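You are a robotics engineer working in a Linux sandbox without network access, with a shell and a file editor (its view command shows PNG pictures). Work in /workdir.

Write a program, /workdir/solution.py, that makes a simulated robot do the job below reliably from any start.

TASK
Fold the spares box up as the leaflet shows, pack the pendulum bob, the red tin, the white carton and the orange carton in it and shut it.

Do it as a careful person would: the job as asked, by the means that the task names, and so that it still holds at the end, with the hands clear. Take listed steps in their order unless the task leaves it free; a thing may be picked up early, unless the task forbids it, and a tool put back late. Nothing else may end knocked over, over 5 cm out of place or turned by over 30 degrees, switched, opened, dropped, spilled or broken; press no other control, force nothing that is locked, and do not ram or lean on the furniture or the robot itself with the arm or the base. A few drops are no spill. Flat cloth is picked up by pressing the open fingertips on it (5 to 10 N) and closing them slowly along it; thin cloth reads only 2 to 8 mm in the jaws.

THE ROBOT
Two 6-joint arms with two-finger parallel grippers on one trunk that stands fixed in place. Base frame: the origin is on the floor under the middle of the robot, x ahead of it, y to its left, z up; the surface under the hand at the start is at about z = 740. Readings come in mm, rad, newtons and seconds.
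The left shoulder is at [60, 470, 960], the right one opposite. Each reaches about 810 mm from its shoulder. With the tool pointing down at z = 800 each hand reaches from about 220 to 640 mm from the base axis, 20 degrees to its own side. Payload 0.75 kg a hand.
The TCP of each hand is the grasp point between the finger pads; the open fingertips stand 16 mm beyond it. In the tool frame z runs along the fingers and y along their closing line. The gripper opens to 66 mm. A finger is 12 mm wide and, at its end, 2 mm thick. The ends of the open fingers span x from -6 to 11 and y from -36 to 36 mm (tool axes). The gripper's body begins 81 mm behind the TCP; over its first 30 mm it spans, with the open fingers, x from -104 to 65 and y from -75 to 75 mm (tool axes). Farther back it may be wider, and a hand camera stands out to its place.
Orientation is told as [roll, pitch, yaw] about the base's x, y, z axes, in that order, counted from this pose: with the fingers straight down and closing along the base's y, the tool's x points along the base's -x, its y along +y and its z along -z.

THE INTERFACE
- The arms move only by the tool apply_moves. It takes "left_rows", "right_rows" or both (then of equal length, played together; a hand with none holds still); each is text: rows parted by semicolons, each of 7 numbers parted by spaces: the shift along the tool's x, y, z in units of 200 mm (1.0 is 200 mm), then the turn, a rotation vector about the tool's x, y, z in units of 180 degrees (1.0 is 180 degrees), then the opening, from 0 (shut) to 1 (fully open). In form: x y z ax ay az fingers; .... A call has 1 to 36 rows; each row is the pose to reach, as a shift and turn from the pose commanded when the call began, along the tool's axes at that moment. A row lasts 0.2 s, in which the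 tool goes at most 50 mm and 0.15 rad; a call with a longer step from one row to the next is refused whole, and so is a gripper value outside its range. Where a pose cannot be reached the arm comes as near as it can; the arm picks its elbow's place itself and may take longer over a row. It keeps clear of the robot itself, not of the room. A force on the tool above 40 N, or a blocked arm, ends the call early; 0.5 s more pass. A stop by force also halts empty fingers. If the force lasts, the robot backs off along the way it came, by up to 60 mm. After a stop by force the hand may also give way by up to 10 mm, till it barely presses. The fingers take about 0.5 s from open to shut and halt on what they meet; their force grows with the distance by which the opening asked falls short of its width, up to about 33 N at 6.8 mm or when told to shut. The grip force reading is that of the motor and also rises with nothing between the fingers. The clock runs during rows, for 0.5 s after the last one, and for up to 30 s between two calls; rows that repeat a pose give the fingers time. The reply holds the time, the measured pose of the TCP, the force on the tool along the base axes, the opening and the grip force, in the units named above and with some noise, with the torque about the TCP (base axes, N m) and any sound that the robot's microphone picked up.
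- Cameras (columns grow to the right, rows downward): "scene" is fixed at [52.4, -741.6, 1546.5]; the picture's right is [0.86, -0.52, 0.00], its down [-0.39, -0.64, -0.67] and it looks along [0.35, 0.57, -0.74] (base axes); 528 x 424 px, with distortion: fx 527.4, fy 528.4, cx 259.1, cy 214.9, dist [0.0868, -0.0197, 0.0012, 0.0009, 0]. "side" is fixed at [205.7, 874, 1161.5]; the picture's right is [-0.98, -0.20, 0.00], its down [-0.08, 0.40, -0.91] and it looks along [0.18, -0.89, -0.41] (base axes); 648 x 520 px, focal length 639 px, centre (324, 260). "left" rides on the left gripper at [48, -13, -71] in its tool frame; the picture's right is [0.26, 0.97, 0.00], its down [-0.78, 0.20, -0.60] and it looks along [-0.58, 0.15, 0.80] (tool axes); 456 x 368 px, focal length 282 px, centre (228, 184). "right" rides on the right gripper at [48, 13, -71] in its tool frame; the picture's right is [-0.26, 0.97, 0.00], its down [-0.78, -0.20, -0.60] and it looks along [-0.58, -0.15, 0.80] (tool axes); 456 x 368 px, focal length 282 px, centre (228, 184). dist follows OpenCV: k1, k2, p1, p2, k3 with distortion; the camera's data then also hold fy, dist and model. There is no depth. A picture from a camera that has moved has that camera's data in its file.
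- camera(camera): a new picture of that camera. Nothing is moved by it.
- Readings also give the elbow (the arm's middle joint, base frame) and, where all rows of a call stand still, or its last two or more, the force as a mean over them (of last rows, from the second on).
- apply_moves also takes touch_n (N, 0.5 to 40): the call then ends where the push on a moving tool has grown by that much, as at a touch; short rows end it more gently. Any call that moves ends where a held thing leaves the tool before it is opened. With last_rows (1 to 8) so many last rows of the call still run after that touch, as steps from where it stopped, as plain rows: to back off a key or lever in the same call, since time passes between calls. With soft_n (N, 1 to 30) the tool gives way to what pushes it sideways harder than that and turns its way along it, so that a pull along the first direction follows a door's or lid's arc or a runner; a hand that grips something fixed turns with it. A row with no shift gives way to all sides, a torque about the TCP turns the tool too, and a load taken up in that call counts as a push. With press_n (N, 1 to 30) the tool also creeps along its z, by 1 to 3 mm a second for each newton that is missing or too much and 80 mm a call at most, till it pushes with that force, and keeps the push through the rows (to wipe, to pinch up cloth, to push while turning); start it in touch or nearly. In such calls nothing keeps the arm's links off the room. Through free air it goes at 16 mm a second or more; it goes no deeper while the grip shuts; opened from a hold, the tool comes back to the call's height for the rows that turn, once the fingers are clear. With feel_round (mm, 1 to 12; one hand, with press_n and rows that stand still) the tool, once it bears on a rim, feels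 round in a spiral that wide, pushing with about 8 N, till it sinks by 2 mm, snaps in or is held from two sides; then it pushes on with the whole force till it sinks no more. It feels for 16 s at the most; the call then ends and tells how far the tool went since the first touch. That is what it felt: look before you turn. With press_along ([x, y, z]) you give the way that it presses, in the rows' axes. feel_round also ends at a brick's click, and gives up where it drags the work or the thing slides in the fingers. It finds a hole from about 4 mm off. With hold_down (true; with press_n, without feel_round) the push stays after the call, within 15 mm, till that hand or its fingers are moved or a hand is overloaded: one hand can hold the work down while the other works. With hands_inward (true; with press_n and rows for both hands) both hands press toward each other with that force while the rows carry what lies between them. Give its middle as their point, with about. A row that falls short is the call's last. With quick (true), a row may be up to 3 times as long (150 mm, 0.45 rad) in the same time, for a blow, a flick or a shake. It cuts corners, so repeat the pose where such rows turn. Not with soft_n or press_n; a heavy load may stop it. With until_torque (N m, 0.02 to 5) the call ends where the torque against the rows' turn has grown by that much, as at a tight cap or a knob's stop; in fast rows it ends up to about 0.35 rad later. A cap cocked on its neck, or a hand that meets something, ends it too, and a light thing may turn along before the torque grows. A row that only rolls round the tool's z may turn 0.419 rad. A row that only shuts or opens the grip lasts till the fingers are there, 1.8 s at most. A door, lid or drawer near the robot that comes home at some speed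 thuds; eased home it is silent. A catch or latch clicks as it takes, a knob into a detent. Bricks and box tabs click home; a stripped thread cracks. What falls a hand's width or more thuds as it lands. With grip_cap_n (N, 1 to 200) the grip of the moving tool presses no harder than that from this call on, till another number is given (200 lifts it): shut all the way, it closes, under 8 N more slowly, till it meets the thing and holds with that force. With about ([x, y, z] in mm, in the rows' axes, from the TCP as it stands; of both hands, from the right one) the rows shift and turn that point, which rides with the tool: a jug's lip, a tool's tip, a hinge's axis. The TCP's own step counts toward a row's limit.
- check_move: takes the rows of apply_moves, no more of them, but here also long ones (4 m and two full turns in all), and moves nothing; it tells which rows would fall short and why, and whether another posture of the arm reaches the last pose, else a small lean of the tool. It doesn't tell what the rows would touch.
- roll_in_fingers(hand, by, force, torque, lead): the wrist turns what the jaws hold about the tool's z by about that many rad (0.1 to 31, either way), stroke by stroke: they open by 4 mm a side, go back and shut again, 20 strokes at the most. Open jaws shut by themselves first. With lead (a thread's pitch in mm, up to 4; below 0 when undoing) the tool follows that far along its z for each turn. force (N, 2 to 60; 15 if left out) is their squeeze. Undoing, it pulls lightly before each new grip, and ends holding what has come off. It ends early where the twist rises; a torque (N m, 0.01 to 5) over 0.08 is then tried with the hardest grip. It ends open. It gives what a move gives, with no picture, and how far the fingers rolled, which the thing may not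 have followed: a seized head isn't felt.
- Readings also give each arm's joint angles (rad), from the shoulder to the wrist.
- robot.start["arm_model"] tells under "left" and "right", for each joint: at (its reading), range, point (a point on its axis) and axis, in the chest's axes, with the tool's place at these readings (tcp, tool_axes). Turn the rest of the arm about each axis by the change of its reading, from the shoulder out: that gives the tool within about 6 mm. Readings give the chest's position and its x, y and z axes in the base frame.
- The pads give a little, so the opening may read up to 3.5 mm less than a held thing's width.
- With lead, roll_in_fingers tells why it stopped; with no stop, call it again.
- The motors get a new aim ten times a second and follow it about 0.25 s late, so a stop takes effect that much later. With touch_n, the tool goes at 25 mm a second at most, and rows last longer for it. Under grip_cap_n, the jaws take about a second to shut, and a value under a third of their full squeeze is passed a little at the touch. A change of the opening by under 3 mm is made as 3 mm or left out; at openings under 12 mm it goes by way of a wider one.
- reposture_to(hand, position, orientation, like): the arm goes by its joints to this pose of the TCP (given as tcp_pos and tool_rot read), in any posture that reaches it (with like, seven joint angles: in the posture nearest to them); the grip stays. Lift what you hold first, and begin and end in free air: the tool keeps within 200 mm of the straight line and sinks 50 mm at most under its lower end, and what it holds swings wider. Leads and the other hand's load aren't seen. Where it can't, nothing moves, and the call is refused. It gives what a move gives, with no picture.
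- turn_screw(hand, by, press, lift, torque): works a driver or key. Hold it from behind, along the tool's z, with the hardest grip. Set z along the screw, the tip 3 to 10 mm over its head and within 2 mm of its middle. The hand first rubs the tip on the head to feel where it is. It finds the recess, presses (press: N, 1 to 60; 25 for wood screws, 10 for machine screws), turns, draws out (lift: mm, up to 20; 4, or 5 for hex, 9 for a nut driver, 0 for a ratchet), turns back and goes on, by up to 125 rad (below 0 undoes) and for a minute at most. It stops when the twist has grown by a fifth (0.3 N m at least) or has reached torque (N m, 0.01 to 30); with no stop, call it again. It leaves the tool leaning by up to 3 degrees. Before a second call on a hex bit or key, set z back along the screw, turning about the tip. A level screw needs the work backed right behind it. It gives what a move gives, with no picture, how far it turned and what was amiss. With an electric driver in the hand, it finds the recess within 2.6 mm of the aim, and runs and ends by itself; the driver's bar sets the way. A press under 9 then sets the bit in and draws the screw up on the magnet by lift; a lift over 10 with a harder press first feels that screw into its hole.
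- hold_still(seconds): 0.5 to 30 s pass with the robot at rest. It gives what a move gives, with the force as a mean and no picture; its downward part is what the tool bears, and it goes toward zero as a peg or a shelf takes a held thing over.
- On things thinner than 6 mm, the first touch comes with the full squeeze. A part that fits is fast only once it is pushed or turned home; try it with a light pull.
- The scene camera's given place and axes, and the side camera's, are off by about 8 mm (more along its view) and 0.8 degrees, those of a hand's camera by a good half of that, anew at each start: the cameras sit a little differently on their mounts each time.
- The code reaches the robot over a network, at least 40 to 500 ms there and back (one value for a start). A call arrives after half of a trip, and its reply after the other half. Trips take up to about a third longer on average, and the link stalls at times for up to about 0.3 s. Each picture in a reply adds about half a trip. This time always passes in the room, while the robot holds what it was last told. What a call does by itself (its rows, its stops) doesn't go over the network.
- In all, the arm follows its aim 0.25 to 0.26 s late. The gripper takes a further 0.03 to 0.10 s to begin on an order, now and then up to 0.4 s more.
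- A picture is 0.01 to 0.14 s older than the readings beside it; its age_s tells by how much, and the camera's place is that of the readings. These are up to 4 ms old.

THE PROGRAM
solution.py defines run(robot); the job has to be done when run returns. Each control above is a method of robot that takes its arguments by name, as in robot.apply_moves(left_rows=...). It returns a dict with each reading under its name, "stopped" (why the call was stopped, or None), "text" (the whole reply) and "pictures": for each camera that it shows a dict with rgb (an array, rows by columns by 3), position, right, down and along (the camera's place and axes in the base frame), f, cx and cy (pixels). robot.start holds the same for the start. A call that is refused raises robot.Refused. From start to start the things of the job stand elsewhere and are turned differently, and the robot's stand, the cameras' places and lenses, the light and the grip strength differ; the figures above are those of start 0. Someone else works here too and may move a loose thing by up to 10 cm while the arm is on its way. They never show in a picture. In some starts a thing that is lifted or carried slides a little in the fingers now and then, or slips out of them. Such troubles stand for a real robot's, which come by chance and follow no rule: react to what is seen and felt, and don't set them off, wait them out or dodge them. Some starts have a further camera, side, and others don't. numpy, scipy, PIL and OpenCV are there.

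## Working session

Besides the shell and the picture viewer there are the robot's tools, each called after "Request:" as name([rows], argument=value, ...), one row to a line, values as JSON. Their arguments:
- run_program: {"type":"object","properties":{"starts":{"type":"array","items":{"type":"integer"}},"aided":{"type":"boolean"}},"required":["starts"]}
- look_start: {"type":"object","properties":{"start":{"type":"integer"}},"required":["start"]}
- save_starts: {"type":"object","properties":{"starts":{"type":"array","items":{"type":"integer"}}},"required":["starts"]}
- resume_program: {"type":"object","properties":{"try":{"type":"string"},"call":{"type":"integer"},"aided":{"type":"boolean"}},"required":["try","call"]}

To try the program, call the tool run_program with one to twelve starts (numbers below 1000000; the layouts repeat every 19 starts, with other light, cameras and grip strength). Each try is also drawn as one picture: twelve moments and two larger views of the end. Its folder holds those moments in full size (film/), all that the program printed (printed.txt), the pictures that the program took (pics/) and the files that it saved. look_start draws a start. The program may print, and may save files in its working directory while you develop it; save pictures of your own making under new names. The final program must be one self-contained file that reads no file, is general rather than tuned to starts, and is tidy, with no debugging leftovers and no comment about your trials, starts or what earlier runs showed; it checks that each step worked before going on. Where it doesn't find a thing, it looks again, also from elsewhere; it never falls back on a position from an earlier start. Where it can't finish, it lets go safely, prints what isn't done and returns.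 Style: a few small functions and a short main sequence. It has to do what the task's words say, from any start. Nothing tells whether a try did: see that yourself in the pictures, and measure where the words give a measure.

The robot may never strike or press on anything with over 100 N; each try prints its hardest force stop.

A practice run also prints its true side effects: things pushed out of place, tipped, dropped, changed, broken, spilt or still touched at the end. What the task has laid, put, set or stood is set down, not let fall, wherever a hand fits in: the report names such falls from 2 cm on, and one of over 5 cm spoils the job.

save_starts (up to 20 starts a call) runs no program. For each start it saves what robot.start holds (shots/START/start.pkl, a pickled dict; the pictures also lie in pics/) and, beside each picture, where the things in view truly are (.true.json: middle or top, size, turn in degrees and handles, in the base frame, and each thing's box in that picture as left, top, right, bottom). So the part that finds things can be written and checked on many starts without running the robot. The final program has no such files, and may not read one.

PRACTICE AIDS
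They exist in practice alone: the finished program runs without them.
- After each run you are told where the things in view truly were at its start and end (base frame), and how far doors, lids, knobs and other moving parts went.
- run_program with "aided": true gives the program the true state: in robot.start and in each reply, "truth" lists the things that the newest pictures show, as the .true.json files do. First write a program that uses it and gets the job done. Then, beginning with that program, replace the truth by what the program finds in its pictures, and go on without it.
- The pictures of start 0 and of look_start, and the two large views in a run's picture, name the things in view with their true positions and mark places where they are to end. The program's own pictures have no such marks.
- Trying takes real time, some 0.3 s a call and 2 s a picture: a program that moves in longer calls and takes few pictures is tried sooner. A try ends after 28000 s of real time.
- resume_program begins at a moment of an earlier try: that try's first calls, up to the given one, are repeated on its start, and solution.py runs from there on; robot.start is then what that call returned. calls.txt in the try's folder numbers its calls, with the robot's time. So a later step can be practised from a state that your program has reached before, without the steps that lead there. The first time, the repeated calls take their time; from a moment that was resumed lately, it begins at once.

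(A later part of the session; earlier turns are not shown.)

```bash
cd /workdir && cat src/sight.py src/things.py
```

```text
from core import *
from scipy.optimize import least_squares

CARD = 3.0
MAT, BROWN = -0.5, 0.39
FINGER = np.array([(x, y, z) for z, xs, thick in ((20, (-7, 12), 6), (-45, (-26, 19), 24)) for x in xs for y in (-3, thick)], float)
SIDE = [(86.5, -83.3), (136, -83.3), (136, 83.3), (86.5, 83.3)]
EAR = [(88.5, 83.3), (134.3, 83.3), (134.3, 122), (124.5, 142), (88.5, 142)]
WING = [(82, -293), (124, -278), (124, -190), (116, -172), (107, -159), (95, -148.5), (82, -143)]


def mirrored(outline, u=-1, v=1):
    return [(a * u, b * v) for a, b in outline]


def whole(half):
    return half + mirrored(half)[::-1]


Panel = namedtuple("Panel", "parent crease axis outline")
PANELS = {
    "base": Panel(None, (0, 0), X, whole([(86.5, -86.5), (86.5, 86.5)])),
    "left side": Panel("base", (86.5, 0), -Y, SIDE),
    "right side": Panel("base", (-86.5, 0), Y, mirrored(SIDE)),
    "left front ear": Panel("left side", (0, 83.3), X, EAR),
    "right front ear": Panel("right side", (0, 83.3), X, mirrored(EAR)),
    "left back ear": Panel("left side", (0, -83.3), -X, mirrored(EAR, 1, -0.995)),
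    "right back ear": Panel("right side", (0, -83.3), -X, mirrored(EAR, -1, -0.995)),
    "front wall": Panel("base", (0, 86.5), X, whole([(86, 86.5), (86, 135.5)])),
    "wall top": Panel("front wall", (0, 135.5), X, whole([(83.5, 135.5), (83.5, 142.3)])),
    "inner wall": Panel("wall top", (0, 142.3), X, whole([(83.5, 142.3), (80.5, 189.5), (64, 189.5), (62, 193), (33, 193), (31, 189.5)])),
    "back wall": Panel("base", (0, -86.5), -X, whole([(85, -135.7), (85, -86.5)])),
    "lid": Panel("back wall", (0, -135.7), -X, whole([(82.5, -299.7), (82.5, -135.7)])),
    "left lid wing": Panel("lid", (82, 0), -Y, WING),
    "right lid wing": Panel("lid", (-82, 0), Y, mirrored(WING)),
    "lid flap": Panel("lid", (0, -299.7), -X, whole([(66, -341), (78, -299.7)])),
}
CREASES = list(PANELS)[1:]


class Box:
    """The spares box: where its base lies, and how many degrees each crease is folded."""

    def __init__(self, T, angles=()):
        self.T, self.angles = T, {**dict.fromkeys(CREASES, 0.0), **dict(angles)}

    def bent(self, angles):
        return Box(self.T, {**self.angles, **angles})

    def outlines(self):
        return [put(T, [(*corner, CARD / 2) for corner in PANELS[name].outline]) for name, T in self.frames().items()]

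    def frames(self):
        found = {"base": self.T}
        for name in CREASES:
            panel = PANELS[name]
            found[name] = found[panel.parent] @ about(vec(*panel.crease, CARD / 2), turn(panel.axis, self.angles[name]))
        return found

    def at(self, *point):
        return put(self.T, point)

    def contains(self, place):
        return self.angles["front wall"] > 80 and abs(put(inv(self.T), place)[:2]).max() < 70

    def along(self, *direction):
        return self.T[:3, :3] @ vec(*direction)


def rim(outline, step=4):
    """Points round an outline, and the way it runs at each."""
    corners = np.array([(*corner, 0) for corner in outline], float)
    points, ways = [], []
    for a, b in zip(corners, np.roll(corners, -1, 0)):
        count = int(np.linalg.norm(b - a) / step) + 1
        points += [a + (b - a) * t for t in (np.arange(count) + 0.5) / count]
        ways += [unit(b - a)] * count
    return np.array(points), np.array(ways)


RIMS = {name: rim(panel.outline) for name, panel in PANELS.items()}


def cast_of(rgb):
    """The gains that take a camera's colour cast out, judged by the blue mat."""
    logs = np.log(cv2.GaussianBlur(rgb.astype(np.float32), (0, 0), 1.5) + 4)
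    red, green = logs[..., 0] - logs[..., 2], logs[..., 1] - logs[..., 2]
    blue = (red < -0.08) & (green < 0) & (rgb.max(2) > 60)
    blue &= abs(red - np.median(red[blue])) < 0.12
    return np.exp(vec(MAT - np.median(red[blue]), 0.7 * MAT - np.median(green[blue]), 0)).astype(np.float32)


class View:
    """A picture, and the place it was taken from."""

    def __init__(self, picture, gains, arm=None):
        self.picture, self.arm, self.q = picture, arm, arm.q if arm else None
        self.T = arm.eye(self.q) if arm else camera_frame(picture)
        self.rgb = cv2.GaussianBlur(picture["rgb"].astype(np.float32), (0, 0), 0.7) * gains
        self.glare = picture["rgb"].max(2) > 247
        self.chroma = -np.diff(np.log(self.rgb + 4)) * (self.rgb.max(2, keepdims=True) > 25)
        for side in (1, -1) if arm else ():
            finger = put(arm.truly(self.q)[0], (FINGER + Y * arm.width / 2) * (1, side, 1))
            self.chroma[self.covered([finger]) > 0] = np.nan
        self.warmth = self.chroma.sum(2)
        self.card = np.float32(abs(self.warmth - BROWN) < 0.22) - (self.warmth < MAT / 2)

    def covered(self, shapes):
        """The pixels that convex shapes cover, each given by its corners."""
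        mask = np.zeros(self.rgb.shape[:2], np.float32)
        for pixels in map(self.project, shapes):
            pixels = pixels[np.isfinite(pixels[:, 0])]
            if len(pixels):
                cv2.fillConvexPoly(mask, cv2.convexHull(np.int32((pixels - 0.5) * 8)), 1, shift=3)
        return mask

    def rectified(self, image, points):
        return sample(image, self.project(points))

    def project(self, points):
        """Pixels of points; not a number for those far out of view."""
        local = put(inv(self.T), points)
        x, y = np.moveaxis(local[..., :2] / np.where(local[..., 2:] > 15, local[..., 2:], np.nan), -1, 0)
        k1, k2, p1, p2, k3 = self.picture.get("dist", np.zeros(5))
        r = np.where(x * x + y * y < (1.5 if k1 else 30), x * x + y * y, np.nan)
        bulge = 1 + r * (k1 + r * (k2 + r * k3))
        x, y = x * bulge + 2 * p1 * x * y + p2 * (r + 2 * x * x), y * bulge + 2 * p2 * x * y + p1 * (r + 2 * y * y)
        c = self.picture
        return np.stack([x * c["f"] + c["cx"], y * c.get("fy", c["f"]) + c["cy"]], -1)


def sample(image, pixels):
    at = np.nan_to_num(pixels - 0.5, nan=-9).astype(np.float32)
    return cv2.remap(image, at[..., 0], at[..., 1], cv2.INTER_LINEAR, borderValue=(np.nan,) * 3)


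def grid(low, high, step, z):
    x, y = np.meshgrid(np.arange(low[0], high[0], step), np.arange(low[1], high[1], step))
    return np.stack([x, y, np.full_like(x, z)], -1).astype(float)


def search_box(views, angles=(), step=4.0):
    """Lay the box's outline over the pictures at every turn, layer by layer, and give the place where it covers most card."""
    table, half = grid((-150, -1050), (1000, 550), step, TABLE + CARD), int(370 / step)
    layers = {}
    for outline in Box(np.eye(4), angles).outlines():
        layers.setdefault(int(outline[:, 2].mean() // 30), []).append(outline)
    seen = {k: sum(np.nan_to_num(view.rectified(view.card, table + Z * (np.vstack(layer)[:, 2].mean() - CARD / 2))) for view in views)
            for k, layer in layers.items()}
    found = []
    for yaw in np.arange(-75, 76, 3):
        shapes = {k: np.zeros((2 * half + 1,) * 2, np.float32) for k in layers}
        for k, layer in layers.items():
            for outline in layer:
                cv2.fillPoly(shapes[k], [np.int32(np.round((outline @ turn(Z, yaw).T)[:, :2] / step + half))], 1)
        shapes[0] -= (cv2.dilate(shapes[0], np.ones((13, 13))) - shapes[0]) * (len(layers) == 1)
        scores = sum(cv2.filter2D(seen[k], -1, shapes[k], borderType=cv2.BORDER_CONSTANT) for k in layers)
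        _, score, _, (column, row) = cv2.minMaxLoc(scores)
        found.append((score, frame(table[row, column] - CARD * Z, turn(Z, yaw))))
    return Box(max(found, key=lambda pair: pair[0])[1], angles)


def overlap(views, box):
    """How many pixels of card and how many of mat the box covers in the views."""
    outlines = box.outlines()
    shown = np.concatenate([view.card[view.covered(outlines) > 0] for view in views])
    return np.sum(shown > 0), np.sum(shown < 0)


def silhouette(view, box):
    """Points of the box that should stand out against the background: their panels, places and outward ways in the picture."""
    slabs, found = [], []
    for name, T in box.frames().items():
        points, ways = RIMS[name]
        lower = 1.8 if T[2, 2] > 0.99 else 0.5
        faces = put(T, [points + lower * Z, points + CARD * Z])
        slabs.append(faces.reshape(-1, 3))
        pixels = view.project(faces)
        run = view.project(faces[0] + ways @ T[:3, :3].T) - pixels[0]
        length = np.linalg.norm(run, axis=1)
        good = np.isfinite(pixels.sum((0, 2))) & (length > 0.25)
        for sign in (1, -1):
            out = sign * run[good, ::-1] * (1, -1) / length[good, None]
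            upper = ((pixels[1] - pixels[0])[good] * out).sum(1) > 0
            found.append((np.full(len(out), name), np.where(upper[:, None], faces[1, good], faces[0, good]), out))
    names, points, out = map(np.concatenate, zip(*found))
    if not len(names):
        return names, points, out
    free = (sample(view.covered(slabs), view.project(points)[:, None] + vec(2, 4, 6)[:, None] * out[:, None]) < 0.5).all(1)
    return names[free], points[free], out[free]


def edge_offsets(view, pixels, out, reach):
    """How far out from each pixel the card gives way to the mat; not a number where it doesn't."""
    steps = np.arange(-reach - 3, reach + 3.1, 0.5)
    line = pixels[:, None] + steps[:, None] * out[:, None]
    warmth, excess = np.nan_to_num(sample(view.warmth, line)), sample(view.rgb[..., 0] - view.rgb[..., 2], line)
    crossing = (warmth[:, :-12] > 0.15) & (warmth[:, 12:] < -0.2)
    score = crossing * (warmth[:, 5:-7] - warmth[:, 7:-5]) * np.exp(-0.5 * (steps[6:-6] / reach) ** 2)
    first = score.argmax(1)
    window = np.take_along_axis(excess, first[:, None] + np.arange(13), 1)
    card, mat = window[:, 1:3].mean(1, keepdims=True), window[:, -3:-1].mean(1, keepdims=True)
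    offsets = steps[first + 2] - 0.25 + 0.5 * np.clip((window[:, 2:11] - mat) / (card - mat + 1e-6), 0, 1).sum(1)
    return np.where(score.max(1) > 0.04, offsets, np.nan)


def edge_equations(view, box, reach, without):
    """The measured offsets of the silhouette, and how they depend on the box's pose and creases."""
    names, points, out = silhouette(view, box)
    if not len(names):
        return np.zeros((0, 6 + len(CREASES))), np.zeros(0), names
    pixels, frames = view.project(points), box.frames()
    slope = np.stack([((view.project(points + 0.1 * axis) - pixels) * out).sum(1) * 10 for axis in np.eye(3)], 1)
    local = slope @ box.T[:3, :3]
    J = np.hstack([local, np.cross(put(inv(box.T), points), local), np.zeros((len(points), len(CREASES)))])
    for name in set(names):
        mine = names == name
        while name != "base":
            panel, T = PANELS[name], frames[name]
            lever = points[mine] - put(T, (*panel.crease, CARD / 2))
            J[mine, 6 + CREASES.index(name)] = (np.cross(T[:3, :3] @ panel.axis, lever) * slope[mine]).sum(1)
            name = panel.parent
    unwanted = J[:, [6 + CREASES.index(name) for name in without]].any(1)
    return np.nan_to_num(J), np.where(unwanted, np.nan, edge_offsets(view, pixels, out, reach)), names


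Fit = namedtuple("Fit", "box spread matched")
FREE = vec(40, 40, 40, 0.1, 0.1, 0.1)
ON_TABLE = vec(15, 15, 0.7, 0.003, 0.003, 0.08)


def fit_box(views, box, doubt=ON_TABLE, loose=(), without=(), reaches=(20, 14, 9, 6, 4, 3)):
    """Fit the box to its outline in the views, without what hangs on some creases; loose names the creases that may give, with degrees."""
    prior = np.r_[doubt, [dict(loose).get(name, 0.01) * DEG for name in CREASES]] ** -2.0
    x, fitted = np.zeros(len(prior)), box
    for reach in reaches:
        J, offsets, names = map(np.concatenate, zip(*[edge_equations(view, fitted, reach, without) for view in views]))
        r, step, blur = np.nan_to_num(offsets), np.zeros(len(x)), max(0.6, reach / 5)
        for widen in (4, 2, 1, 1, 1):
            weight = np.isfinite(offsets) / (1 + ((r - J @ step) / (blur * widen)) ** 2) / (3 * blur) ** 2
            H = J.T @ (J * weight[:, None]) + np.diag(prior)
            step = np.linalg.solve(H, J.T @ (weight * r) - prior * x)
        x += step
        fitted = Box(box.T @ twist(x), {name: box.angles[name] + x[6 + k] / DEG for k, name in enumerate(CREASES)})
    return Fit(fitted, np.linalg.inv(H), Counter(names[abs(offsets - J @ step) < 1.2]))


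def refit(views, box, doubts):
    """Fit the box anew; the creases in doubt are first tried through their ranges of angles, the expected ones winning a tie."""
    def merit(angles):
        card, mat = overlap(views, fitted.bent(angles))
        return card - 2 * mat - 3 * sum(abs(angle - box.angles[name]) for name, angle in angles.items())
    loose = {name: 8 if name in doubts else 3 for name, angle in box.angles.items() if abs(angle) > 2 or name in doubts}
    widest = box.bent({name: low for name, (low, _) in doubts.items()})
    fitted = Box(fit_box(views, widest, loose=loose, without=doubts).box.T, box.angles)
    coarse = product(*[np.linspace(*ends, 6) for ends in doubts.values()])
    best = max([{name: box.angles[name] for name in doubts}, *(dict(zip(doubts, angles)) for angles in coarse)], key=merit)
    for name, (low, high) in [*doubts.items()] * 2:
        best = max(({**best, name: angle} for angle in np.arange(low, high + 1, 4)), key=merit)
    return fit_box(views, fitted.bent(best), loose=loose, reaches=(12, 8, 5, 3))


ARM_DOUBT = np.r_[vec(2, 0.5, 0.5, 3, 3, 3) * DEG, 8, 8, 4, vec(0.4, 0.4) * DEG, 4, 4, 4, vec(0.4, 0.4, 0.4) * DEG]


def calibrate(sightings):
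    """Find each arm's errors from views of the flat blank and their fits; give the blank, and by how much each view disagrees."""
    arms = list(dict.fromkeys(view.arm for view, _ in sightings))
    floor = np.diag(vec(0.6, 0.6, 0.6, 0.002, 0.002, 0.002) ** 2)
    terms = [(view, inv(fit.box.T) @ view.T, np.linalg.cholesky(np.linalg.inv(fit.spread[:6, :6] + floor)).T) for view, fit in sightings]
    start = level(sightings[0][1].box.T)

    def unpack(x):
        return dict(zip(arms, x[:-3].reshape(-1, 17) * ARM_DOUBT)), start @ twist([100 * x[-3], 100 * x[-2], 0, 0, 0, x[-1]])

    def misses(x):
        errors, place = unpack(x)
        return np.concatenate([x] + [weight @ untwist(seen @ inv(view.arm.eye(view.q, errors[view.arm])) @ place) for view, seen, weight in terms])

    best = least_squares(misses, np.zeros(17 * len(arms) + 3), loss="soft_l1", f_scale=2, max_nfev=20)
    errors, place = unpack(best.x)
    for arm in arms:
        arm.errors = errors[arm]
    return Box(place), np.sqrt(np.mean(best.fun[len(best.x):].reshape(-1, 6) ** 2, 1))


def level(T):
    """The same place, laid flat on the table."""
    return frame((*T[:2, 3], TABLE), turn(Z, heading(T[:3, 0])))
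from sight import *

Kind = namedtuple("Kind", "length width heights hues enough")
KINDS = {
    "pendulum bob": Kind(55, 55, (5, 12), (70, 105), 0.5),
    "red tin": Kind(52, 52, (3, 19), (-25, 30), 0.4),
    "orange carton": Kind(60, 45, (3, 20), (33, 70), 0.58),
    "white carton": Kind(75, 30, (3, 19), None, 0.55),
}
Thing = namedtuple("Thing", "name place yaw")
CARD_CHROMA, WHITE_CHROMA = vec(0.17, 0.22), vec(-0.02, -0.08)


def oddness(view, box):
    """How surely each pixel shows something that is neither mat nor box."""
    least, hidden = view.rgb.min(2), np.isnan(view.warmth)
    usual = cv2.medianBlur(np.uint8(np.where(hidden, np.median(least[~hidden]), least).clip(0, 255)), 151)
    off_mat = np.maximum((view.warmth - 0.05) / 0.3, (np.log((least + 4) / (usual + 4.0)) - 0.25) / 0.3)
    off_card = np.minimum((np.linalg.norm(view.chroma - CARD_CHROMA, axis=2) - 0.12) / 0.12, (view.warmth - MAT / 2) / 0.1)
    on_box = cv2.dilate(view.covered(box.outlines()), np.ones((5, 5))) > 0
    return np.float32(np.where(on_box, off_card, off_mat + view.glare).clip(0, 1))


def seen_mean(maps):
    """The mean of maps where they show anything."""
    count = np.isfinite(maps).sum(0)
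    return np.float32(np.nansum(maps, 0) / np.where(count, count, np.nan))


def template(kind, yaw, step):
    """Weights that add up to one over a thing's shape and to minus one round it."""
    offsets = np.arange(-round(48 / step), round(48 / step) + 1) * step
    along, across, _ = np.moveaxis(np.stack(np.meshgrid(offsets, offsets, 0), -1)[:, :, 0] @ turn(Z, yaw), -1, 0)
    outside = np.hypot(along, across) - kind.width / 2
    if kind.length > kind.width:
        outside = np.maximum(abs(along) - kind.length / 2, abs(across) - kind.width / 2)
    inner, ring = (np.clip(0.5 - (outside - rim) / step, 0, 1) for rim in (0, 7))
    return np.float32(inner / inner.sum() - (ring - inner) / (ring - inner).sum())


class Scene:
    """What some views show of the loose things on the table."""

    def __init__(self, views, box):
        self.views, self.box, self.odd = views, box, [oddness(view, box) for view in views]

    def solid(self, points, heights):
        """How surely something fills the room over points of the table, at all of these heights."""
        return seen_mean([np.min([view.rectified(odd, points + Z * height) for height in heights], 0) for view, odd in zip(self.views, self.odd)])

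    def colour(self, points, blur):
        """The strength and hue of the things' colour round points; what glares counts least."""
        sums = 0
        for view, odd in zip(self.views, self.odd):
            tint = view.chroma - WHITE_CHROMA
            weight = odd ** 2 * (np.sum(tint ** 2, 2) + 0.02) * np.where(view.glare, 0.15, 1)
            sums += np.nan_to_num(view.rectified(np.float32(np.dstack([tint, odd * 0 + 1]) * weight[..., None]), points))
        red, yellow, weight = np.moveaxis(cv2.GaussianBlur(sums, (0, 0), blur), -1, 0)
        return np.hypot(red, yellow) / (weight + 1e-9), np.arctan2(yellow, red) / DEG

    def match(self, kind, points, yaws):
        """The score, place and turn at which a kind's shape and colour fit best."""
        step, found = points[0, 1, 0] - points[0, 0, 0], []
        solid = np.nan_to_num(self.solid(points, kind.heights), nan=0.3)
        strength, hue = self.colour(points + Z * kind.heights[-1], 13 / step)
        coloured = strength < 0.2 if kind.hues is None else (strength > 0.15) & (kind.hues[0] < hue) & (hue < kind.hues[1])
        for yaw in yaws if kind.length > kind.width else (0,):
            _, score, _, (column, row) = cv2.minMaxLoc(cv2.filter2D(solid, -1, template(kind, yaw, step)) * coloured)
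            found.append((score, points[row, column], yaw))
        return max(found, key=lambda hit: hit[0])

    def find(self, name, low, high, leeway=0):
        """The thing of that name between two corners on the table, or None."""
        kind = KINDS[name]
        _, place, yaw = self.match(kind, grid(low, high, 3, TABLE), range(0, 180, 10))
        score, place, yaw = self.match(kind, grid(place - 56, place + 56, 1, TABLE), range(yaw - 8, yaw + 9))
        if name == "pendulum bob":
            tab = self.solid(place + np.array([[(r * np.cos(a), r * np.sin(a), 0) for a in np.arange(0, 360, 5) * DEG] for r in (32, 35)]), (9,))
            yaw = 5 * np.argmax(sum(np.roll(np.nansum(tab, 0), shift) for shift in (-2, -1, 0, 1, 2)))
        note("find", name, place, yaw, score)
        enough = 0.25 if self.box.contains(place) else kind.enough - leeway
        return Thing(name, place, yaw) if score > enough else None
```

```bash
cd /workdir && cat src/look.py src/carry.py
```

```text
from things import *

HANDY = {"left": vec(340, 260, 950), "right": vec(340, -400, 950)}
TURNS = [(-70, 10, -20), (-60, -10, 25), (-25, 30, 0), (-10, -15, -30), (10, -15, 30), (25, 30, 0), (60, -10, -25), (70, 10, 20)]


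class Job:
    """The robot, its cameras, and what it knows of the box."""

    def __init__(self, robot):
        self.rig = Rig(robot)
        self.left, self.right = self.rig.left, self.rig.right
        self.gains = {name: cast_of(picture["rgb"]) for name, picture in robot.start["pictures"].items()}
        self.box = None

    def view(self, name):
        return View(self.rig.robot.camera(camera=name)["pictures"][name], self.gains[name], getattr(self.rig, name, None))

    def look(self, arm, target, turns, distance=330):
        """Views of a target between the open fingers, with the wrist at about each yaw, pitch and roll."""
        views, sight = [], arm.mount[:3, :3] @ turn(X, 6) @ Z
        for yaw, pitch, roll in turns:
            R = turn(Z, heading(arm.out_to(target)) + yaw) @ turn(Y, pitch) @ turn(X, roll) @ aimed(Y)
            wish = np.clip(target - R @ (sight * distance + arm.mount[:3, 3]), (280, -999, self.rig.headroom + 30), (470, 999, 1150))
            for retreat in np.arange(0, 0.8, 0.08):
                place = wish + retreat * (HANDY[arm.side] - wish)
                swivel = Rotation.align_vectors([unit(target - place - R @ arm.mount[:3, 3])], [R @ sight])[0].as_matrix()
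                spot = Spot(frame(place, swivel @ R), 1)
                if arm.reaches(spot):
                    arm.travel(spot)
                    views.append(self.view(arm.side))
                    break
        return views

    def know(self, box):
        self.box = box
        self.rig.headroom = max(np.vstack(box.outlines())[:, 2].max() + 50, TABLE + 100)

    def see(self, arm, v, doubts=()):
        """Look at the box about v and bring its place and creases up to date; doubts gives creases' least, likely and greatest angles."""
        doubts = dict(doubts)
        self.know(self.box.bent({name: angles[1] for name, angles in doubts.items()}))
        box, views = self.box, []
        for turns in ([(-35, 12, 0), (35, 12, 0)], [(0, 25, 0), (60, 5, 15)], [(-60, 5, -15), (0, -10, 0)]):
            views = views[-1:] + self.look(arm, box.at(0, v, 20), turns)
            for lost in (False, True):
                box = search_box(views, self.box.angles) if lost else box
                fit = refit(views, box, {name: angles[::2] for name, angles in doubts.items()})
                card, mat = overlap(views, fit.box)
                note("see", fit, card, mat, lost)
                if sum(fit.matched.values()) > 90 and mat < 0.012 * card:
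                    return self.know(Box(level(fit.box.T), fit.box.angles))
        raise Stuck("the box is not to be seen as it should be")


def calibrate_arms(job):
    """Learn from the flat blank how far the arms' readings are off."""
    for _ in range(3):
        sightings = []
        for arm, v in ((job.right, -40), (job.left, 20)):
            fits = [(view, fit_box([view], search_box([view]), FREE)) for view in job.look(arm, job.box.at(0, v, 0), TURNS, 310)]
            note("sighted", fits)
            sightings += [(view, fit) for view, fit in fits if sum(fit.matched.values()) > 60]
        while min(sum(view.arm is arm for view, _ in sightings) for arm in (job.left, job.right)) >= 4:
            box, misses = calibrate(sightings)
            if misses.max() < 2:
                job.know(box)
                note("calibrated", misses)
                return
            del sightings[misses.argmax()]
    raise Stuck("the flat blank is not to be found")


def find_blank(job):
    views = [job.view("scene"), job.view("right")]
    job.know(search_box(views + job.look(job.right, vec(400, -280, TABLE), [(-30, 10, 0), (30, 10, 0)], 400)))
    calibrate_arms(job)
from look import *

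EVERYWHERE = (vec(190, -330, 0), vec(780, 620, 0))
SURVEY = [("left", (440, 90)), ("left", (390, 400)), ("right", (560, -90))]
PARKING = (vec(305, 250, 0), vec(520, 600, 0))
MIDDLE = (vec(305, 20, 0), vec(520, 250, 0))
CELLS = {"orange carton": (-32, -46), "white carton": (42, -36), "pendulum bob": (-33, 31), "red tin": (34, 35)}
Grasp = namedtuple("Grasp", "arm thing R width cost")


def survey(job, places=SURVEY):
    """What lies on the table."""
    views = []
    for side, place in places:
        views += job.look(getattr(job.rig, side), vec(*place, TABLE), [(-40, -3, 0), (40, -3, 0)], 380)
    return Scene(views, job.box)


def locate(job, name, scene):
    """Where a thing lies; if it is not in the scene, add views from elsewhere."""
    for place in product((330, 560), (150, -150, 420)):
        thing = scene.find(name, *EVERYWHERE)
        if thing:
            return thing
        arm = job.left if place[1] > 0 else job.right
        scene = Scene(scene.views + job.look(arm, vec(*place, TABLE), [(-60, 0, 0), (0, 0, 0), (60, 0, 0)]), job.box)
    thing = scene.find(name, *EVERYWHERE, 0.08)
    if not thing:
        raise Stuck(f"the {name} is not to be found")
    return thing


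def look_closely(job, arm, thing):
    scene = Scene(job.look(arm, thing.place, [(-45, 0, 0), (45, 0, 0)], 250), job.box)
    return scene.find(thing.name, thing.place - 130, thing.place + 130, 0.05)


class Room:
    """How far each place on the table is from anything other than the thing to be moved."""

    def __init__(self, scene, box, thing):
        self.points = grid(*EVERYWHERE, 4, TABLE)
        solid = scene.solid(self.points, (12,))
        taken = np.uint8(solid > 0.4)
        kind, local = KINDS[thing.name], (self.points - thing.place) @ turn(Z, thing.yaw)
        taken[(abs(local[..., 0]) < kind.length / 2 + 14) & (abs(local[..., 1]) < kind.width / 2 + 9)] = 0
        self.to_things = 4 * cv2.distanceTransform(1 - taken, cv2.DIST_L2, 5)
        taken[np.isnan(solid)] = 1
        for outline in box.outlines():
            cv2.fillPoly(taken, [np.int32((outline - EVERYWHERE[0])[:, :2] / 4)], 1)
        self.to_any = 4 * cv2.distanceTransform(1 - taken, cv2.DIST_L2, 5)

    def crowding(self, spot):
        """By how many mm the fingertips and the hand's low parts come too near to things."""
        body = put(spot.T, HULL[4:])
        tips = [tip_of(spot.T, spot.grip, finger) for finger in (1, -1)]
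        points = np.vstack([tips, body[body[:, 2] < TABLE + 58]])
        free = np.nan_to_num(sample(self.to_things, (points[None, :, :2] - EVERYWHERE[0][:2]) / 4)[0], nan=99)
        return np.maximum(np.where(np.arange(len(points)) < 2, 12, 25) - free, 0).sum()

    def places(self, low, high):
        """Free places between two corners, the ones near the first corner first."""
        points, free = self.points[::5, ::5].reshape(-1, 3), self.to_any[::5, ::5].ravel()
        good = (free > 48) & np.all((points[:, :2] > low[:2]) & (points[:, :2] < high[:2]), 1)
        cost = np.linalg.norm((points - low)[:, :2] * (1, 0.5), axis=1) + 6 * np.maximum(66 - free, 0)
        return points[good][np.argsort(cost[good])]


def at_thing(place, R, opening, lift=0):
    """The Spot that has the fingertips astride a thing."""
    return hand(place + Z * (4.5 + lift) + 4.5 * R[:, 2] * (1, 1, 0), R, min(opening / GAP, 1))


def holds_on(thing, square):
    """Where the fingers may close on a thing: the angle to its length, a skew, the width there, how far off its middle they may be, and a cost."""
    kind = KINDS[thing.name]
    if kind.length > kind.width:
        ways = [(90, skew, kind.width, 14, abs(skew)) for skew in ((0,) if square else (0, -14, 14, -28, 28))]
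        return ways + ([] if square or kind.length > GAP - 5 else [(0, 0, kind.length, 9, 45)])
    if thing.name == "pendulum bob":
        return [(angle, 0, kind.width, 6, ((angle - 90) / 12) ** 2) for angle in range(30, 151, 15)]
    return [(angle, 0, kind.width, 6, 0) for angle in range(0, 180, 15)]


def grasps(arm, thing, room, slants=(0, 10, 20, 30, 38, 45), square=False):
    """The ways in which an arm can take a thing, the best first; a hand at full stretch takes it by its nearer end."""
    found, out = [], arm.out_to(thing.place)
    for (angle, skew, width, spare, cost), slant, flip, side in product(holds_on(thing, square), slants, (1, -1), (1, -1)):
        onward = turn(Z, thing.yaw + angle) @ Y * side
        R = turn(Z, skew) @ aimed(flip * np.cross(Z, onward), lean(onward, slant))
        cost += slant + 2 * max(abs(heading(-R[:, 0] @ turn(Z, heading(out)))) / 20 - 3, 0)
        for short in (0, spare) if slant > 25 and onward @ out > 0 else (0,):
            part = thing._replace(place=thing.place - short * onward)
            found.append(Grasp(arm, part, R, width, cost + 2 * short + 3 * room.crowding(at_thing(part.place, R, width + 20))))
    for grasp in sorted(found, key=lambda grasp: grasp.cost):
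        if arm.reaches(*[at_thing(grasp.thing.place + unit(out) * 8, grasp.R, GAP, lift) for lift in (0, 70)]):
            yield grasp


def holds(grasp):
    return abs(grasp.arm.width - grasp.width + 1) < 5.5 and grasp.arm.read("grasp_force") > 3


def carry(grasp, place, yaw, height):
    """Take a thing, carry it at a height, turn it by yaw and set it down at a place; false if it was missed or lost."""
    arm, start, wide = grasp.arm, grasp.thing.place, grasp.width + 20
    arm.travel(at_thing(start, grasp.R, wide, 70))
    arm.move(*[at_thing(start, grasp.R, wide)] * 2, *[at_thing(start, grasp.R, 0)] * 4, step=14)
    note("grasp", arm)
    here, R = start, grasp.R
    if holds(grasp):
        arm.move(at_thing(start, R, 0, height), step=20, free=True)
    if holds(grasp):
        here, R = place, turn(Z, yaw) @ R
        arm.travel(at_thing(place, R, 0, height), over=0)
    done = holds(grasp)
    if done:
        arm.move(*[at_thing(place, R, 0, 0.5)] * 2, step=10)
        done = holds(grasp)
        note("set", arm)
    loose = Spot(arm.pose, min((grasp.width + 9) / GAP, 1))
    arm.move(loose, loose, loose, at_thing(here, R, loose.grip * GAP, 80), step=20, free=True)
    return done


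def way_aside(arm, thing, room):
    """A grasp, a place and a turn that bring a thing to the left hand's side of the table, or nearer to it if the hand has to lean far."""
    for allowed, grasp, swivel in product((0, 25), islice(grasps(arm, thing, room), 5), (0, -25, 25)):
        upright = arm.side == "left" and grasp.R[2, 2] < -0.9
        for place in room.places(*(PARKING if upright else MIDDLE)):
            yaw = heading(arm.out_to(place) @ turn(Z, heading(arm.out_to(thing.place)))) + swivel
            down = at_thing(place, turn(Z, yaw) @ grasp.R, grasp.width + 9)
            if room.crowding(down) <= allowed and arm.reaches(down, raised(down, TABLE + 100)):
                return grasp, place, yaw


def set_aside(job, scene, thing):
    room = Room(scene, job.box, thing)
    ways = [way for way in (way_aside(arm, thing, room) for arm in (job.left, job.right)) if way]
    if not ways:
        raise Stuck(f"the {thing.name} is out of reach")
    arm = min((way[0] for way in ways), key=lambda grasp: grasp.cost + 25 * (grasp.arm is job.right)).arm
    thing = look_closely(job, arm, thing)
    way = thing and way_aside(arm, thing, room)
    if way:
        note("aside", *way[:2])
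        carry(*way, 58)


def clear_table(job):
    """Bring the things to be packed out of the way of the folding."""
    for _ in range(14):
        scene = survey(job)
        things = [locate(job, name, scene) for name in KINDS]
        astray = [thing for thing in things if thing.place[1] < PARKING[0][1] - 15 or thing.place[0] > PARKING[1][0] + 15]
        if not astray:
            return
        set_aside(job, scene, min(astray, key=lambda thing: np.linalg.norm(job.left.out_to(thing.place))))
    raise Stuck("the things could not be set aside")


def put_in(job, scene, thing):
    """Carry a thing to its cell in the box; one that lies awkwardly is first set down elsewhere."""
    arm, room = job.left, Room(scene, job.box, thing)
    thing = look_closely(job, arm, thing)
    if not thing:
        return
    for grasp, half in product(grasps(arm, thing, room, (0, 8, 16), square=True), (0, 180)):
        yaw = heading(job.box.along(1, 0, 0)) - heading(grasp.R[:, 1]) + half
        place = job.box.at(*CELLS[thing.name], CARD) - turn(Z, thing.yaw + yaw) @ X * 5 * (thing.name == "pendulum bob")
        down = at_thing(place, turn(Z, yaw) @ grasp.R, grasp.width + 9)
        if arm.strain(down, raised(down, TABLE + 105), down._replace(T=frame(unit(arm.out_to(place)) * 8) @ down.T)) < 2.4:
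            note("pack", grasp, place)
            return carry(grasp, place, yaw, 68)
    set_aside(job, scene, thing)


def packed(job):
    """The names of the things that lie in the box."""
    scene = Scene(job.look(job.left, job.box.at(0, 0, 20), [(-50, 8, 0), (0, 15, 0), (50, 8, 0)], 280), job.box)
    found = [scene.find(name, job.box.at(0, 0, 0) - 110, job.box.at(0, 0, 0) + 110) for name in KINDS]
    return [thing.name for thing in found if thing and job.box.contains(thing.place)]


def pack(job):
    inside = []
    for _ in range(10):
        missing = [name for name in CELLS if name not in inside]
        if not missing:
            return
        scene = survey(job, SURVEY[:2])
        thing = locate(job, missing[0], scene)
        job.see(job.left, 0)
        put_in(job, scene, thing)
        inside = packed(job)
    raise Stuck("not everything could be packed")
```

```bash
cd /workdir && cat src/fold.py
```

```text
from carry import *

LIFTS = {"inner wall": (0, 142.3, 47.2), "left side": (86.5, -30, 49.5), "right side": (-86.5, -30, 49.5)}
WIDEST = GAP + 1.6
SKEW = -3
FAR_SIDE, NEAR_SIDE, BACK_EARS, FRONT, ROLLING, PACKING = (362, -170), (382, -170), (368, -172), (368, -100), (368, -22), (368, 45)


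def slide(job, goal, place, opening):
    """Press two fingertips on a place of the box and slide it to a goal."""
    arm, box = job.right, job.box

    def spot(T, lift=0, push=np.zeros(3)):
        R = T[:3, :3] @ aimed(flip * Y, lean(X, slant))
        return hand(put(T, (*place, CARD + 1 + lift)), R, opening / GAP, 0, push)
    for slant, flip in product((12, 24, 36), (1, -1)):
        if arm.strain(spot(box.T, 80), spot(box.T), spot(goal), spot(goal, 80)) < 2.5:
            break
    arm.travel(spot(box.T, 80))
    arm.move(spot(box.T, 10), spot(box.T), spot(box.T, 0, -13 * Z), step=20)
    on_box, aim, onward = put(inv(box.T), arm.tip()), box.T, goal
    for _ in range(3):
        short = (put(goal, on_box) - arm.tip()) * (1, 1, 0)
        if aim is not box.T:
            if np.linalg.norm(short) < 4:
                break
            onward = frame(short * min(1, 15 / np.linalg.norm(short))) @ aim
        pull = 5 * short / max(np.linalg.norm(short), 5)
        arm.move(*[spot(blend(aim, onward, t), 0, pull - 13 * Z) for t in np.linspace(0.1, 1, 10)], step=10, spin=3)
        aim = onward
    aim = frame((arm.tip() - put(goal, on_box)) * (1, 1, 0)) @ goal
    arm.move(spot(aim, 0, -13 * Z), spot(aim), spot(aim, 12), spot(aim, 80), step=20, free=True)
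    job.know(Box(aim, box.angles))


def place_box(job, place):
    """Slide the box to a working place and square it; a big turn is made by the far back ear, while that lies flat."""
    for attempt in range(6):
        askew = SKEW - heading(job.box.along(1, 0, 0))
        if np.linalg.norm(job.box.T[:2, 3] - place) < 12 and abs(askew) < 4 + attempt:
            return
        by_ear = abs(askew) > 8 and job.box.angles["left side"] < 3
        slide(job, frame((*place, TABLE), turn(Z, SKEW)), *(((111, -112), 42) if by_ear else ((0, -10), 60)))
        job.see(job.right, -30)
    if np.linalg.norm(job.box.T[:2, 3] - place) > 20 or abs(askew) > 10:
        raise Stuck("the box could not be slid into reach")


class Straddle:
    """A hand astride a crease: the heel finger pins the flat card inside it, the other one works the panel outside."""

    def __init__(self, arm, box, name):
        *place, self.length = LIFTS[name]
        out = np.cross(Z, PANELS[name].axis)
        self.arm, self.name, self.out = arm, name, box.along(*out)
        self.H = box.T @ frame((*place, 0), np.column_stack([out, np.cross(Z, out), Z]))
        strains = {}
        for self.heel in (1, -1):
            strains[self.heel] = arm.strain(self.spot(10, -4, 60), self.spot(10, 25, 60))
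        self.heel = min(strains, key=strains.get)

    def axes(self, tilt):
        return aimed(-self.heel * self.out, lean(self.out, tilt))

    def spot(self, inside, tilt, width, squeeze=0, height=CARD, press=0, pull=0):
        push = -Z * press * np.interp(tilt, (20, 45), (1, 0.7)) - self.out * pull
        spot = hand(put(self.H, (-inside, 0, height)), self.axes(tilt), max(width - 1.6, 0) / GAP, self.heel, push)
        return spot._replace(grip=max(spot.grip - squeeze / GAP, 0))

    def edge(self, inside, angle):
        """How far the panel's edge is from the heel, and at what tilt."""
        c, s = cos_sin(angle)
        x, z = inside + self.length * c + 1.5 * s, self.length * s - 1.5 * c - 1.5
        return np.hypot(x, z), np.arctan2(z, x) / DEG


def pinch_up(fingers, last, pin=None):
    """Pinch a flat panel between its edge and the heel, which creeps on to last mm inside the crease, and roll the hand over the heel."""
    arm, length, spot = fingers.arm, fingers.length, fingers.spot
    first, press = min(WIDEST - length - 4, 16), 18
    wide, (pull, firm) = first + length + 4, (10, 14) if pin else (2, 11.5)

    def go(*way, **options):
        return pin.bear(arm, way, **options) if pin else arm.move(*way, **options)
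    arm.travel(spot(first, -4, wide, height=75))
    arm.move(spot(first, -4, wide, height=12), spot(first, -4, wide), spot(first, -4, wide, press=14), step=14)
    go(*[spot(first + (last - first) * t, 1.5 * t - 4, wide + (length + last - wide) * t, 4 * t, press=press, pull=pull * t / 2) for t in np.linspace(0.2, 1, 5)])
    for angle in (0, 2, 6, 11, 17, 23, 29, 35, 40, 45):
        tighter = arm.read("grasp_force") < firm and arm.width + 1.6 > length + 1.5
        press = max(min(press, press + 30 - np.linalg.norm(arm.read("wrist_force"))), 12)
        width, tilt = fingers.edge(last, angle)
        calm = go(spot(last, max(tilt, -2.5), width, press=press, pull=pull)._replace(grip=arm.grip - tighter * 3.1 / GAP))
        if not calm or angle > 5 and arm.read("grasp_force") < 1.5:
            break
    note(f"rolled {angle} {press:.0f}", arm)
    free = spot(last + 4, tilt, WIDEST, height=9)
    go(*[spot(last, tilt, arm.width + 1.6, height=height)._replace(grip=arm.grip) for height in (CARD, 6)], free, free, step=8)
    arm.move(free._replace(T=frame(Z * 55) @ free.T @ frame(-Z * 25)), free=True)


class Pin:
    """A hand that pins the base with its fingertips, leaning back out of the other one's way."""

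    def __init__(self, arm, box, v, slant):
        back = box.along(0, 1 if arm.side == "left" else -1, 0)
        R = aimed(np.cross(Z, back), lean(-back, slant))
        self.arm, self.at = arm, box.at(0, v, CARD + 5 * np.sin(slant * DEG))
        self.R = max((R, R @ turn(Z, 180)), key=lambda axes: axes[2, 0])

    def __enter__(self):
        self.arm.travel(self.lifted(95), stay=True)
        self.arm.move(self.lifted(10), self.lifted(0), self.against(np.zeros(3)), step=20)
        return self

    def __exit__(self, *_):
        self.arm.move(self.lifted(0), self.lifted(15), self.lifted(110), step=20, free=True)
        self.arm.rest()

    def lifted(self, height):
        return hand(self.at + Z * height, self.R, 0.3)

    def against(self, force):
        """The Spot that takes most of a force which the other hand puts on the blank."""
        return hand(self.at, self.R, 0.3, 0, -0.7 * force * (1, 1, 0) - Z * 16)

    def bear(self, arm, way, **options):
        """Let the other arm work along a way, and push back meanwhile."""
        return arm.rig.move({arm: way, self.arm: [self.against(spot.load[:3]) for spot in way]}, **options)


def sweep(fingers, pin, angle, goal):
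    """Push a raised side far over with the outer finger and keep it there, so that it springs back upright."""
    arm, length = fingers.arm, fingers.length

    def spot(bend, clear=0, lift=0, push=1):
        c, s = cos_sin(bend)
        lever = np.interp(bend, (angle, 100), (length, length - 12))
        x, z = (length if bend < 90 else lever) * c + 1.5 * s, max(length * s - 13, 2) if bend < 90 else lever * s + 1.5 - 1.5 * c
        force = push * fingers.H[:3, :3] @ vec(-6.5 * (s if bend > 90 else 1), 0, 6.5 * min(c, 0))
        return hand(put(fingers.H, (x + clear, 0, z + lift)), fingers.axes(0), np.interp(bend, (30, 80), (0.95, 0.5)), -fingers.heel, force)
    arm.travel(spot(angle, 7, 80, 0))
    arm.move(spot(angle, 7, 0, 0), spot(angle, 0, 0, 0), step=14)
    pin.bear(arm, [spot(bend) for bend in np.linspace(angle, goal, 21)])
    note("swept", arm)
    arm.rig.robot.hold_still(seconds=30)
    pin.bear(arm, [spot(bend, push=0) for bend in np.linspace(goal, 60, 8)])
    arm.move(spot(60, 5, 60, 0), free=True)


def fold_side(job, name, place, goal):
    """Pinch a side up until a finger gets behind it, and sweep it over."""
    ears = {name.replace("side", end): (-12, 0, 12) for end in ("front ear", "back ear")}
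    for _ in range(3):
        place_box(job, place)
        with Pin(job.left, job.box, 60, 40) as pin:
            job.see(job.right, -60)
            for _ in range(4):
                if job.box.angles[name] < 15:
                    pinch_up(Straddle(job.right, job.box, name), 7, pin)
                    job.see(job.right, -60, {name: (0, 16, 36)})
            if job.box.angles[name] >= 15:
                sweep(Straddle(job.right, job.box, name), pin, job.box.angles[name], goal)
        job.see(job.right, -20, {name: (0, 84, 108), **ears})
        if job.box.angles[name] > 74:
            return
    raise Stuck(f"the {name} is not folded up")


def twist_ear(arm, pin, box, name):
    """Take an ear loosely between the fingers and twist it round, far enough for it to spring back square."""
    u, v = np.sign(PANELS[name].outline[0])
    hinge, start = box.at(88 * u, 83.3 * v, 24), box.angles[name]

    def spot(bend, width, lift=0):
        c, s = cos_sin(bend)
        R = aimed(flip * box.along(u * c, v * s, 0), lean(arm.out_to(hinge), slant))
        return hand(hinge + box.along(-42 * u * s, 42 * v * c, lift), R, width / GAP)
    for slant, flip in product(range(0, 30, 5), (1, -1)):
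        way = [spot(bend, 8) for bend in np.linspace(start, 160, 24)]
        if arm.reaches(spot(start, 48, 65), *way):
            break
    arm.travel(spot(start, 48, 65))
    arm.move(spot(start, 48), spot(start, 28), spot(start, 8), spot(start, 8), step=14)
    pin.bear(arm, way, spin=7.5)
    note("twisted", arm)
    pin.bear(arm, [spot(bend, 8) for bend in np.linspace(150, 82, 11)] + [spot(82, 24)] * 2, spin=7.5)
    arm.move(spot(82, 24, 65), free=True)


def fold_ears(job, end, arm, pin, v):
    """Fold both ears at one end of the box in."""
    with pin:
        job.see(arm, v)
        for name in (f"left {end} ear", f"right {end} ear"):
            for _ in range(3):
                if job.box.angles[name] < 55:
                    twist_ear(arm, pin, job.box, name)
                    job.see(arm, v, {name: (-10, 78, 78)})
            if job.box.angles[name] < 55:
                raise Stuck(f"the {name} is not folded in")


def lift_inner_wall(job):
    for _ in range(6):
        if job.box.angles["inner wall"] + job.box.angles["wall top"] > 9:
            return
        place_box(job, BACK_EARS)
        pinch_up(Straddle(job.right, job.box, "inner wall"), 4)
        job.see(job.right, 60, {"inner wall": (0, 12, 32)})
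    raise Stuck("the front could not be lifted")


def true_side(arm, pin, box, name):
    """Push a side that has sprung outward upright again with the shut fingers."""
    start, point = box.angles[name], (np.sign(PANELS[name].crease[0]) * 134, 45)
    out = arm.out_to(put(box.frames()[name], (*point, 0)))

    def spot(bend, clear=0, lift=0, push=0):
        T = box.bent({name: bend}).frames()[name]
        return hand(put(T, (*point, -8.5 - clear)) + R[:, 2] * 18 + Z * lift, R, 0, 0, T[:3, 2] * push)
    for slant, toward, yaw in product(range(0, 46, 9), (out, -X), (90, 120, 60, 150, 30, 180, 0)):
        R = aimed(turn(Z, yaw) @ out, lean(toward, slant))
        way = [spot(bend, push=1.5) for bend in np.linspace(start, 94, 5)]
        if arm.reaches(spot(start, 16, 60), spot(start, 16), *way[::2], spot(78, 0, 70)):
            break
    arm.travel(spot(start, 12, 60))
    arm.move(spot(start, 12), spot(start), step=20)
    pin.bear(arm, way)
    note("trued", arm)
    pin.bear(arm, [spot(bend) for bend in np.linspace(94, 78, 5)])
    arm.move(spot(78, 2, 30), spot(78, 2, 70), free=True)


class Front:
    """A hand at the front wall, its fingers closing across it."""

    def __init__(self, arm, box, *trial):
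        self.box, strains = box, {}
        for self.outer in (1, -1):
            strains[self.outer] = arm.strain(self.spot(*trial))
        self.outer = min(strains, key=strains.get)

    def spot(self, place, finger, width, slant, aside, push=(0, 0)):
        """The Spot with the outer (+1) or inner (-1) fingertip at a place, given as v and height."""
        v = self.box.along(0, 1, 0)
        R = aimed(self.outer * v, turn(v, -aside) @ lean(-v, slant))
        return hand(self.box.at(0, *place), R, max(width - 1.6, 0) / GAP, finger * self.outer, self.box.along(0, *push))


def scoop_front(arm, pin, box):
    """Scoop the front up by its raised edge and stand it up."""
    spot = Front(arm, box, (88, 85), 1, 36, 28, 15).spot

    def rising(bend, push=1):
        c, s = cos_sin(bend)
        push *= np.interp(bend, (15, 40, 90), (6, 4, 3))
        below = np.interp(bend, (5, 45), (8, 17))
        return spot((86.5 + 102 * c - below * np.interp(bend, (60, 90), (0.5, -0.1)), max(102 * s - below, 1)), 1, 36, 28, bend / 6, (-push, 0))
    arm.travel(spot((195, 70), 1, 36, 28, 0))
    arm.move(spot((195, 10), 1, 36, 28, 0), spot((195, 1), 1, 36, 28, 0), spot((195, 1), 1, 36, 28, 0, (0, -1)), step=14)
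    pin.bear(arm, [spot((185, 1), 1, 36, 28, 0, (-2, -1)), rising(5)], step=4)
    note("scoop", arm)
    pin.bear(arm, [rising(bend) for bend in (5, 5.5, 6, 7, 8, 9, 10.5, 12, *range(14, 97, 2))])
    note("up", arm)
    pin.bear(arm, [rising(bend, 0) for bend in range(90, 45, -8)])
    arm.move(spot((160, 125), 1, 36, 28, 8), free=True)


def crease_top(arm, box):
    """Take the inner wall and the wall's narrow top between the jaws, down on the table, clamp them flat and bend them over together."""
    front, start = Front(arm, box, (133, 3), -1, 5, 0, 0), box.angles["front wall"] - 2

    def sleeve(bend, width, back=0, press=0):
        return front.spot(vec(86.5, 1.5) + 49 * vec(*cos_sin(bend)) + back * vec(*cos_sin(60)), 0, width, 30, 0, (0, -press))

    def tilted(tilt, press=0):
        return front.spot((133.5, CARD), -1, 4.6, -tilt, 0, (0, -press))._replace(grip=0)
    arm.travel(sleeve(start, 54, 70))
    arm.move(sleeve(start, 54), sleeve(start, 30), sleeve(start, 9, -1), step=14)
    note("narrow", arm)
    arm.move(*[sleeve(start * (1 - t), 9, -1, 9 * t * t) for t in np.linspace(0, 1, 10)])
    note("flat", arm)
    arm.move(*[tilted(-30, 9)] * 5)
    note("clamp", arm)
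    arm.move(*[tilted(tilt, 11) for tilt in (-15, 0, 12, 24, 33)], spin=3)
    note("bent", arm)
    clamped = 1.2 < arm.width < 4.5 and arm.read("grasp_force") > 8
    arm.rig.robot.hold_still(seconds=20)
    arm.move(tilted(0), front.spot((123, 15), -1, 30, 0, 0), spin=4, free=True)
    arm.move(front.spot((121, 105), -1, 30, 0, 0), free=True)
    return clamped


def roll_front(arm, pin, box):
    """Stand the front wall up, roll the inner wall over the ears with the inner finger and squeeze it home."""
    front = Front(arm, box, (88, 85), 1, 36, 28, 8)

    def spot(place, finger, width, slant, push=(0, 0)):
        return front.spot(place, finger, width, slant, 8, push)

    def rolling(bend, ahead):
        c, s = cos_sin(bend)
        v, z = vec(80, 53) + 36 * vec(-s, c) + 1.5 * vec(c, s)
        slant = np.interp(bend, (90, 130), (34, 0))
        return spot((v, z - ahead), -1, (88 - v) / cos_sin(slant)[0], slant, (0, -6 * s))

    def standing(bend, push=0, back=0, lift=0):
        c, s = cos_sin(bend)
        corner = vec(86.5 + back, 1.5 + lift) + 49 * vec(c, s) + 1.5 * vec(s, -c)
        return spot(np.maximum(corner - 10 * vec(*cos_sin(max(bend, 48))), 2), 1, 64, 42, (-push, 0))
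    start = max(box.angles["front wall"] - 6, 8)
    arm.travel(standing(start, 0, 24, 90))
    arm.move(standing(start, 0, 24), standing(start, 0, 8), step=14)
    pin.bear(arm, [standing(bend, np.interp(bend, (start, start + 12, 86), (0, 6, 3))) for bend in np.linspace(start, 86, 26)])
    pin.bear(arm, [spot((54, 74), -1, 49, 42, (-2, 0)), spot((48, 62), -1, 53, 38, (-2, -1))], step=4)
    note("stood", arm)
    bend, ahead = 90, 0
    for _ in range(14):
        height = put(inv(box.T), arm.tip(-front.outer))[2]
        reached = 90 + np.arcsin(np.clip((54 - height) / 36, 0, 1)) / DEG
        if height < 24:
            break
        ahead = np.clip(ahead + (3 if reached < bend - 4 else -1), 0, 14)
        bend = reached + 12
        pin.bear(arm, [rolling(bend, ahead)], step=5, spin=3)
        note("roll", arm)
    wide = arm.width + 6
    pin.bear(arm, [spot((90, 16), 1, wide, 0), spot((90, 6), 1, wide, 0, (0, -2))], step=4)
    note("low", arm)
    pin.bear(arm, [spot((88, 6), 1, width, 0) for width in (*np.linspace(wide, 0, 12), 0, 0, 0, 0)])
    note("squeeze", arm)
    arm.move(spot((84, 7), 0, 10, 0), *[spot((80, 10), 0, 40, 0)] * 2, step=3)
    note("release", arm)
    arm.move(spot((80, 110), 0, 60, 0), free=True)


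def press_home(arm, box):
    """Press on the front wall's top, which drives the tabs into their slots."""
    def spot(lift, press=0):
        return hand(box.at(0, 82, 53 + lift), R, 0.6, 0, -Z * press)
    for slant, flip in product((0, 10, 20), (1, -1)):
        R = aimed(flip * box.along(1, 0, 0), lean(box.along(0, -1, 0), slant))
        if arm.strain(spot(50), spot(-15)) < 2:
            break
    arm.travel(spot(50))
    arm.move(spot(8), spot(0, 4), spot(-2, 12), spot(-2, 20), spot(-2, 20), step=10)
    note("home", arm)
    arm.move(spot(0), spot(50), free=True)


def stand_front(job):
    """Bend the front wall up from the base."""
    for _ in range(3):
        lift_inner_wall(job)
        place_box(job, FRONT)
        with Pin(job.right, job.box, -35, 30) as pin:
            job.see(job.left, 90)
            scoop_front(job.left, pin, job.box)
        job.see(job.left, 90, {"front wall": (0, 42, 60), "inner wall": (0, 14, 34)})
        if job.box.angles["front wall"] > 25:
            return
    raise Stuck("the front wall could not be raised")


def bend_top(job):
    """Bend the front wall's narrow top over."""
    for _ in range(3):
        place_box(job, ROLLING)
        job.see(job.left, 90)
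        if crease_top(job.left, job.box):
            return job.see(job.left, 90, {"front wall": (6, 13, 20), "wall top": (56, 64, 68), "inner wall": (8, 13, 18)})
        job.see(job.left, 90, {"front wall": (0, 20, 48), "wall top": (0, 30, 64), "inner wall": (0, 14, 34)})
    raise Stuck("the front wall's top could not be bent")


def roll_in(job):
    """Set the sides upright and roll the inner wall in; the front wall stays up only once the inner wall is down."""
    place_box(job, ROLLING)
    with Pin(job.right, job.box, -35, 30) as pin:
        job.see(job.left, 90)
        for name in ("left side", "right side"):
            if job.box.angles[name] < 83:
                true_side(job.left, pin, job.box, name)
                job.see(job.left, 90, {name: (70, 84, 94)})
        roll_front(job.left, pin, job.box)
    job.see(job.left, 60, {"front wall": (10, 89, 90), "wall top": (50, 82, 82), "inner wall": (10, 98, 98)})
    return job.box.angles["front wall"] > 82


def fold_front(job):
    stand_front(job)
    bend_top(job)
    job.rig.heard = ""
    if not any(roll_in(job) for _ in range(5)):
        raise Stuck("the inner wall could not be rolled in")
    for _ in range(3):
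        press_home(job.left, job.box)
        if "click" in job.rig.heard:
            break
    square = dict.fromkeys(["left side", "right side", "left front ear", "right front ear", "front wall"], 89.3)
    job.know(job.box.bent({**square, "wall top": 82, "inner wall": 97}))
```

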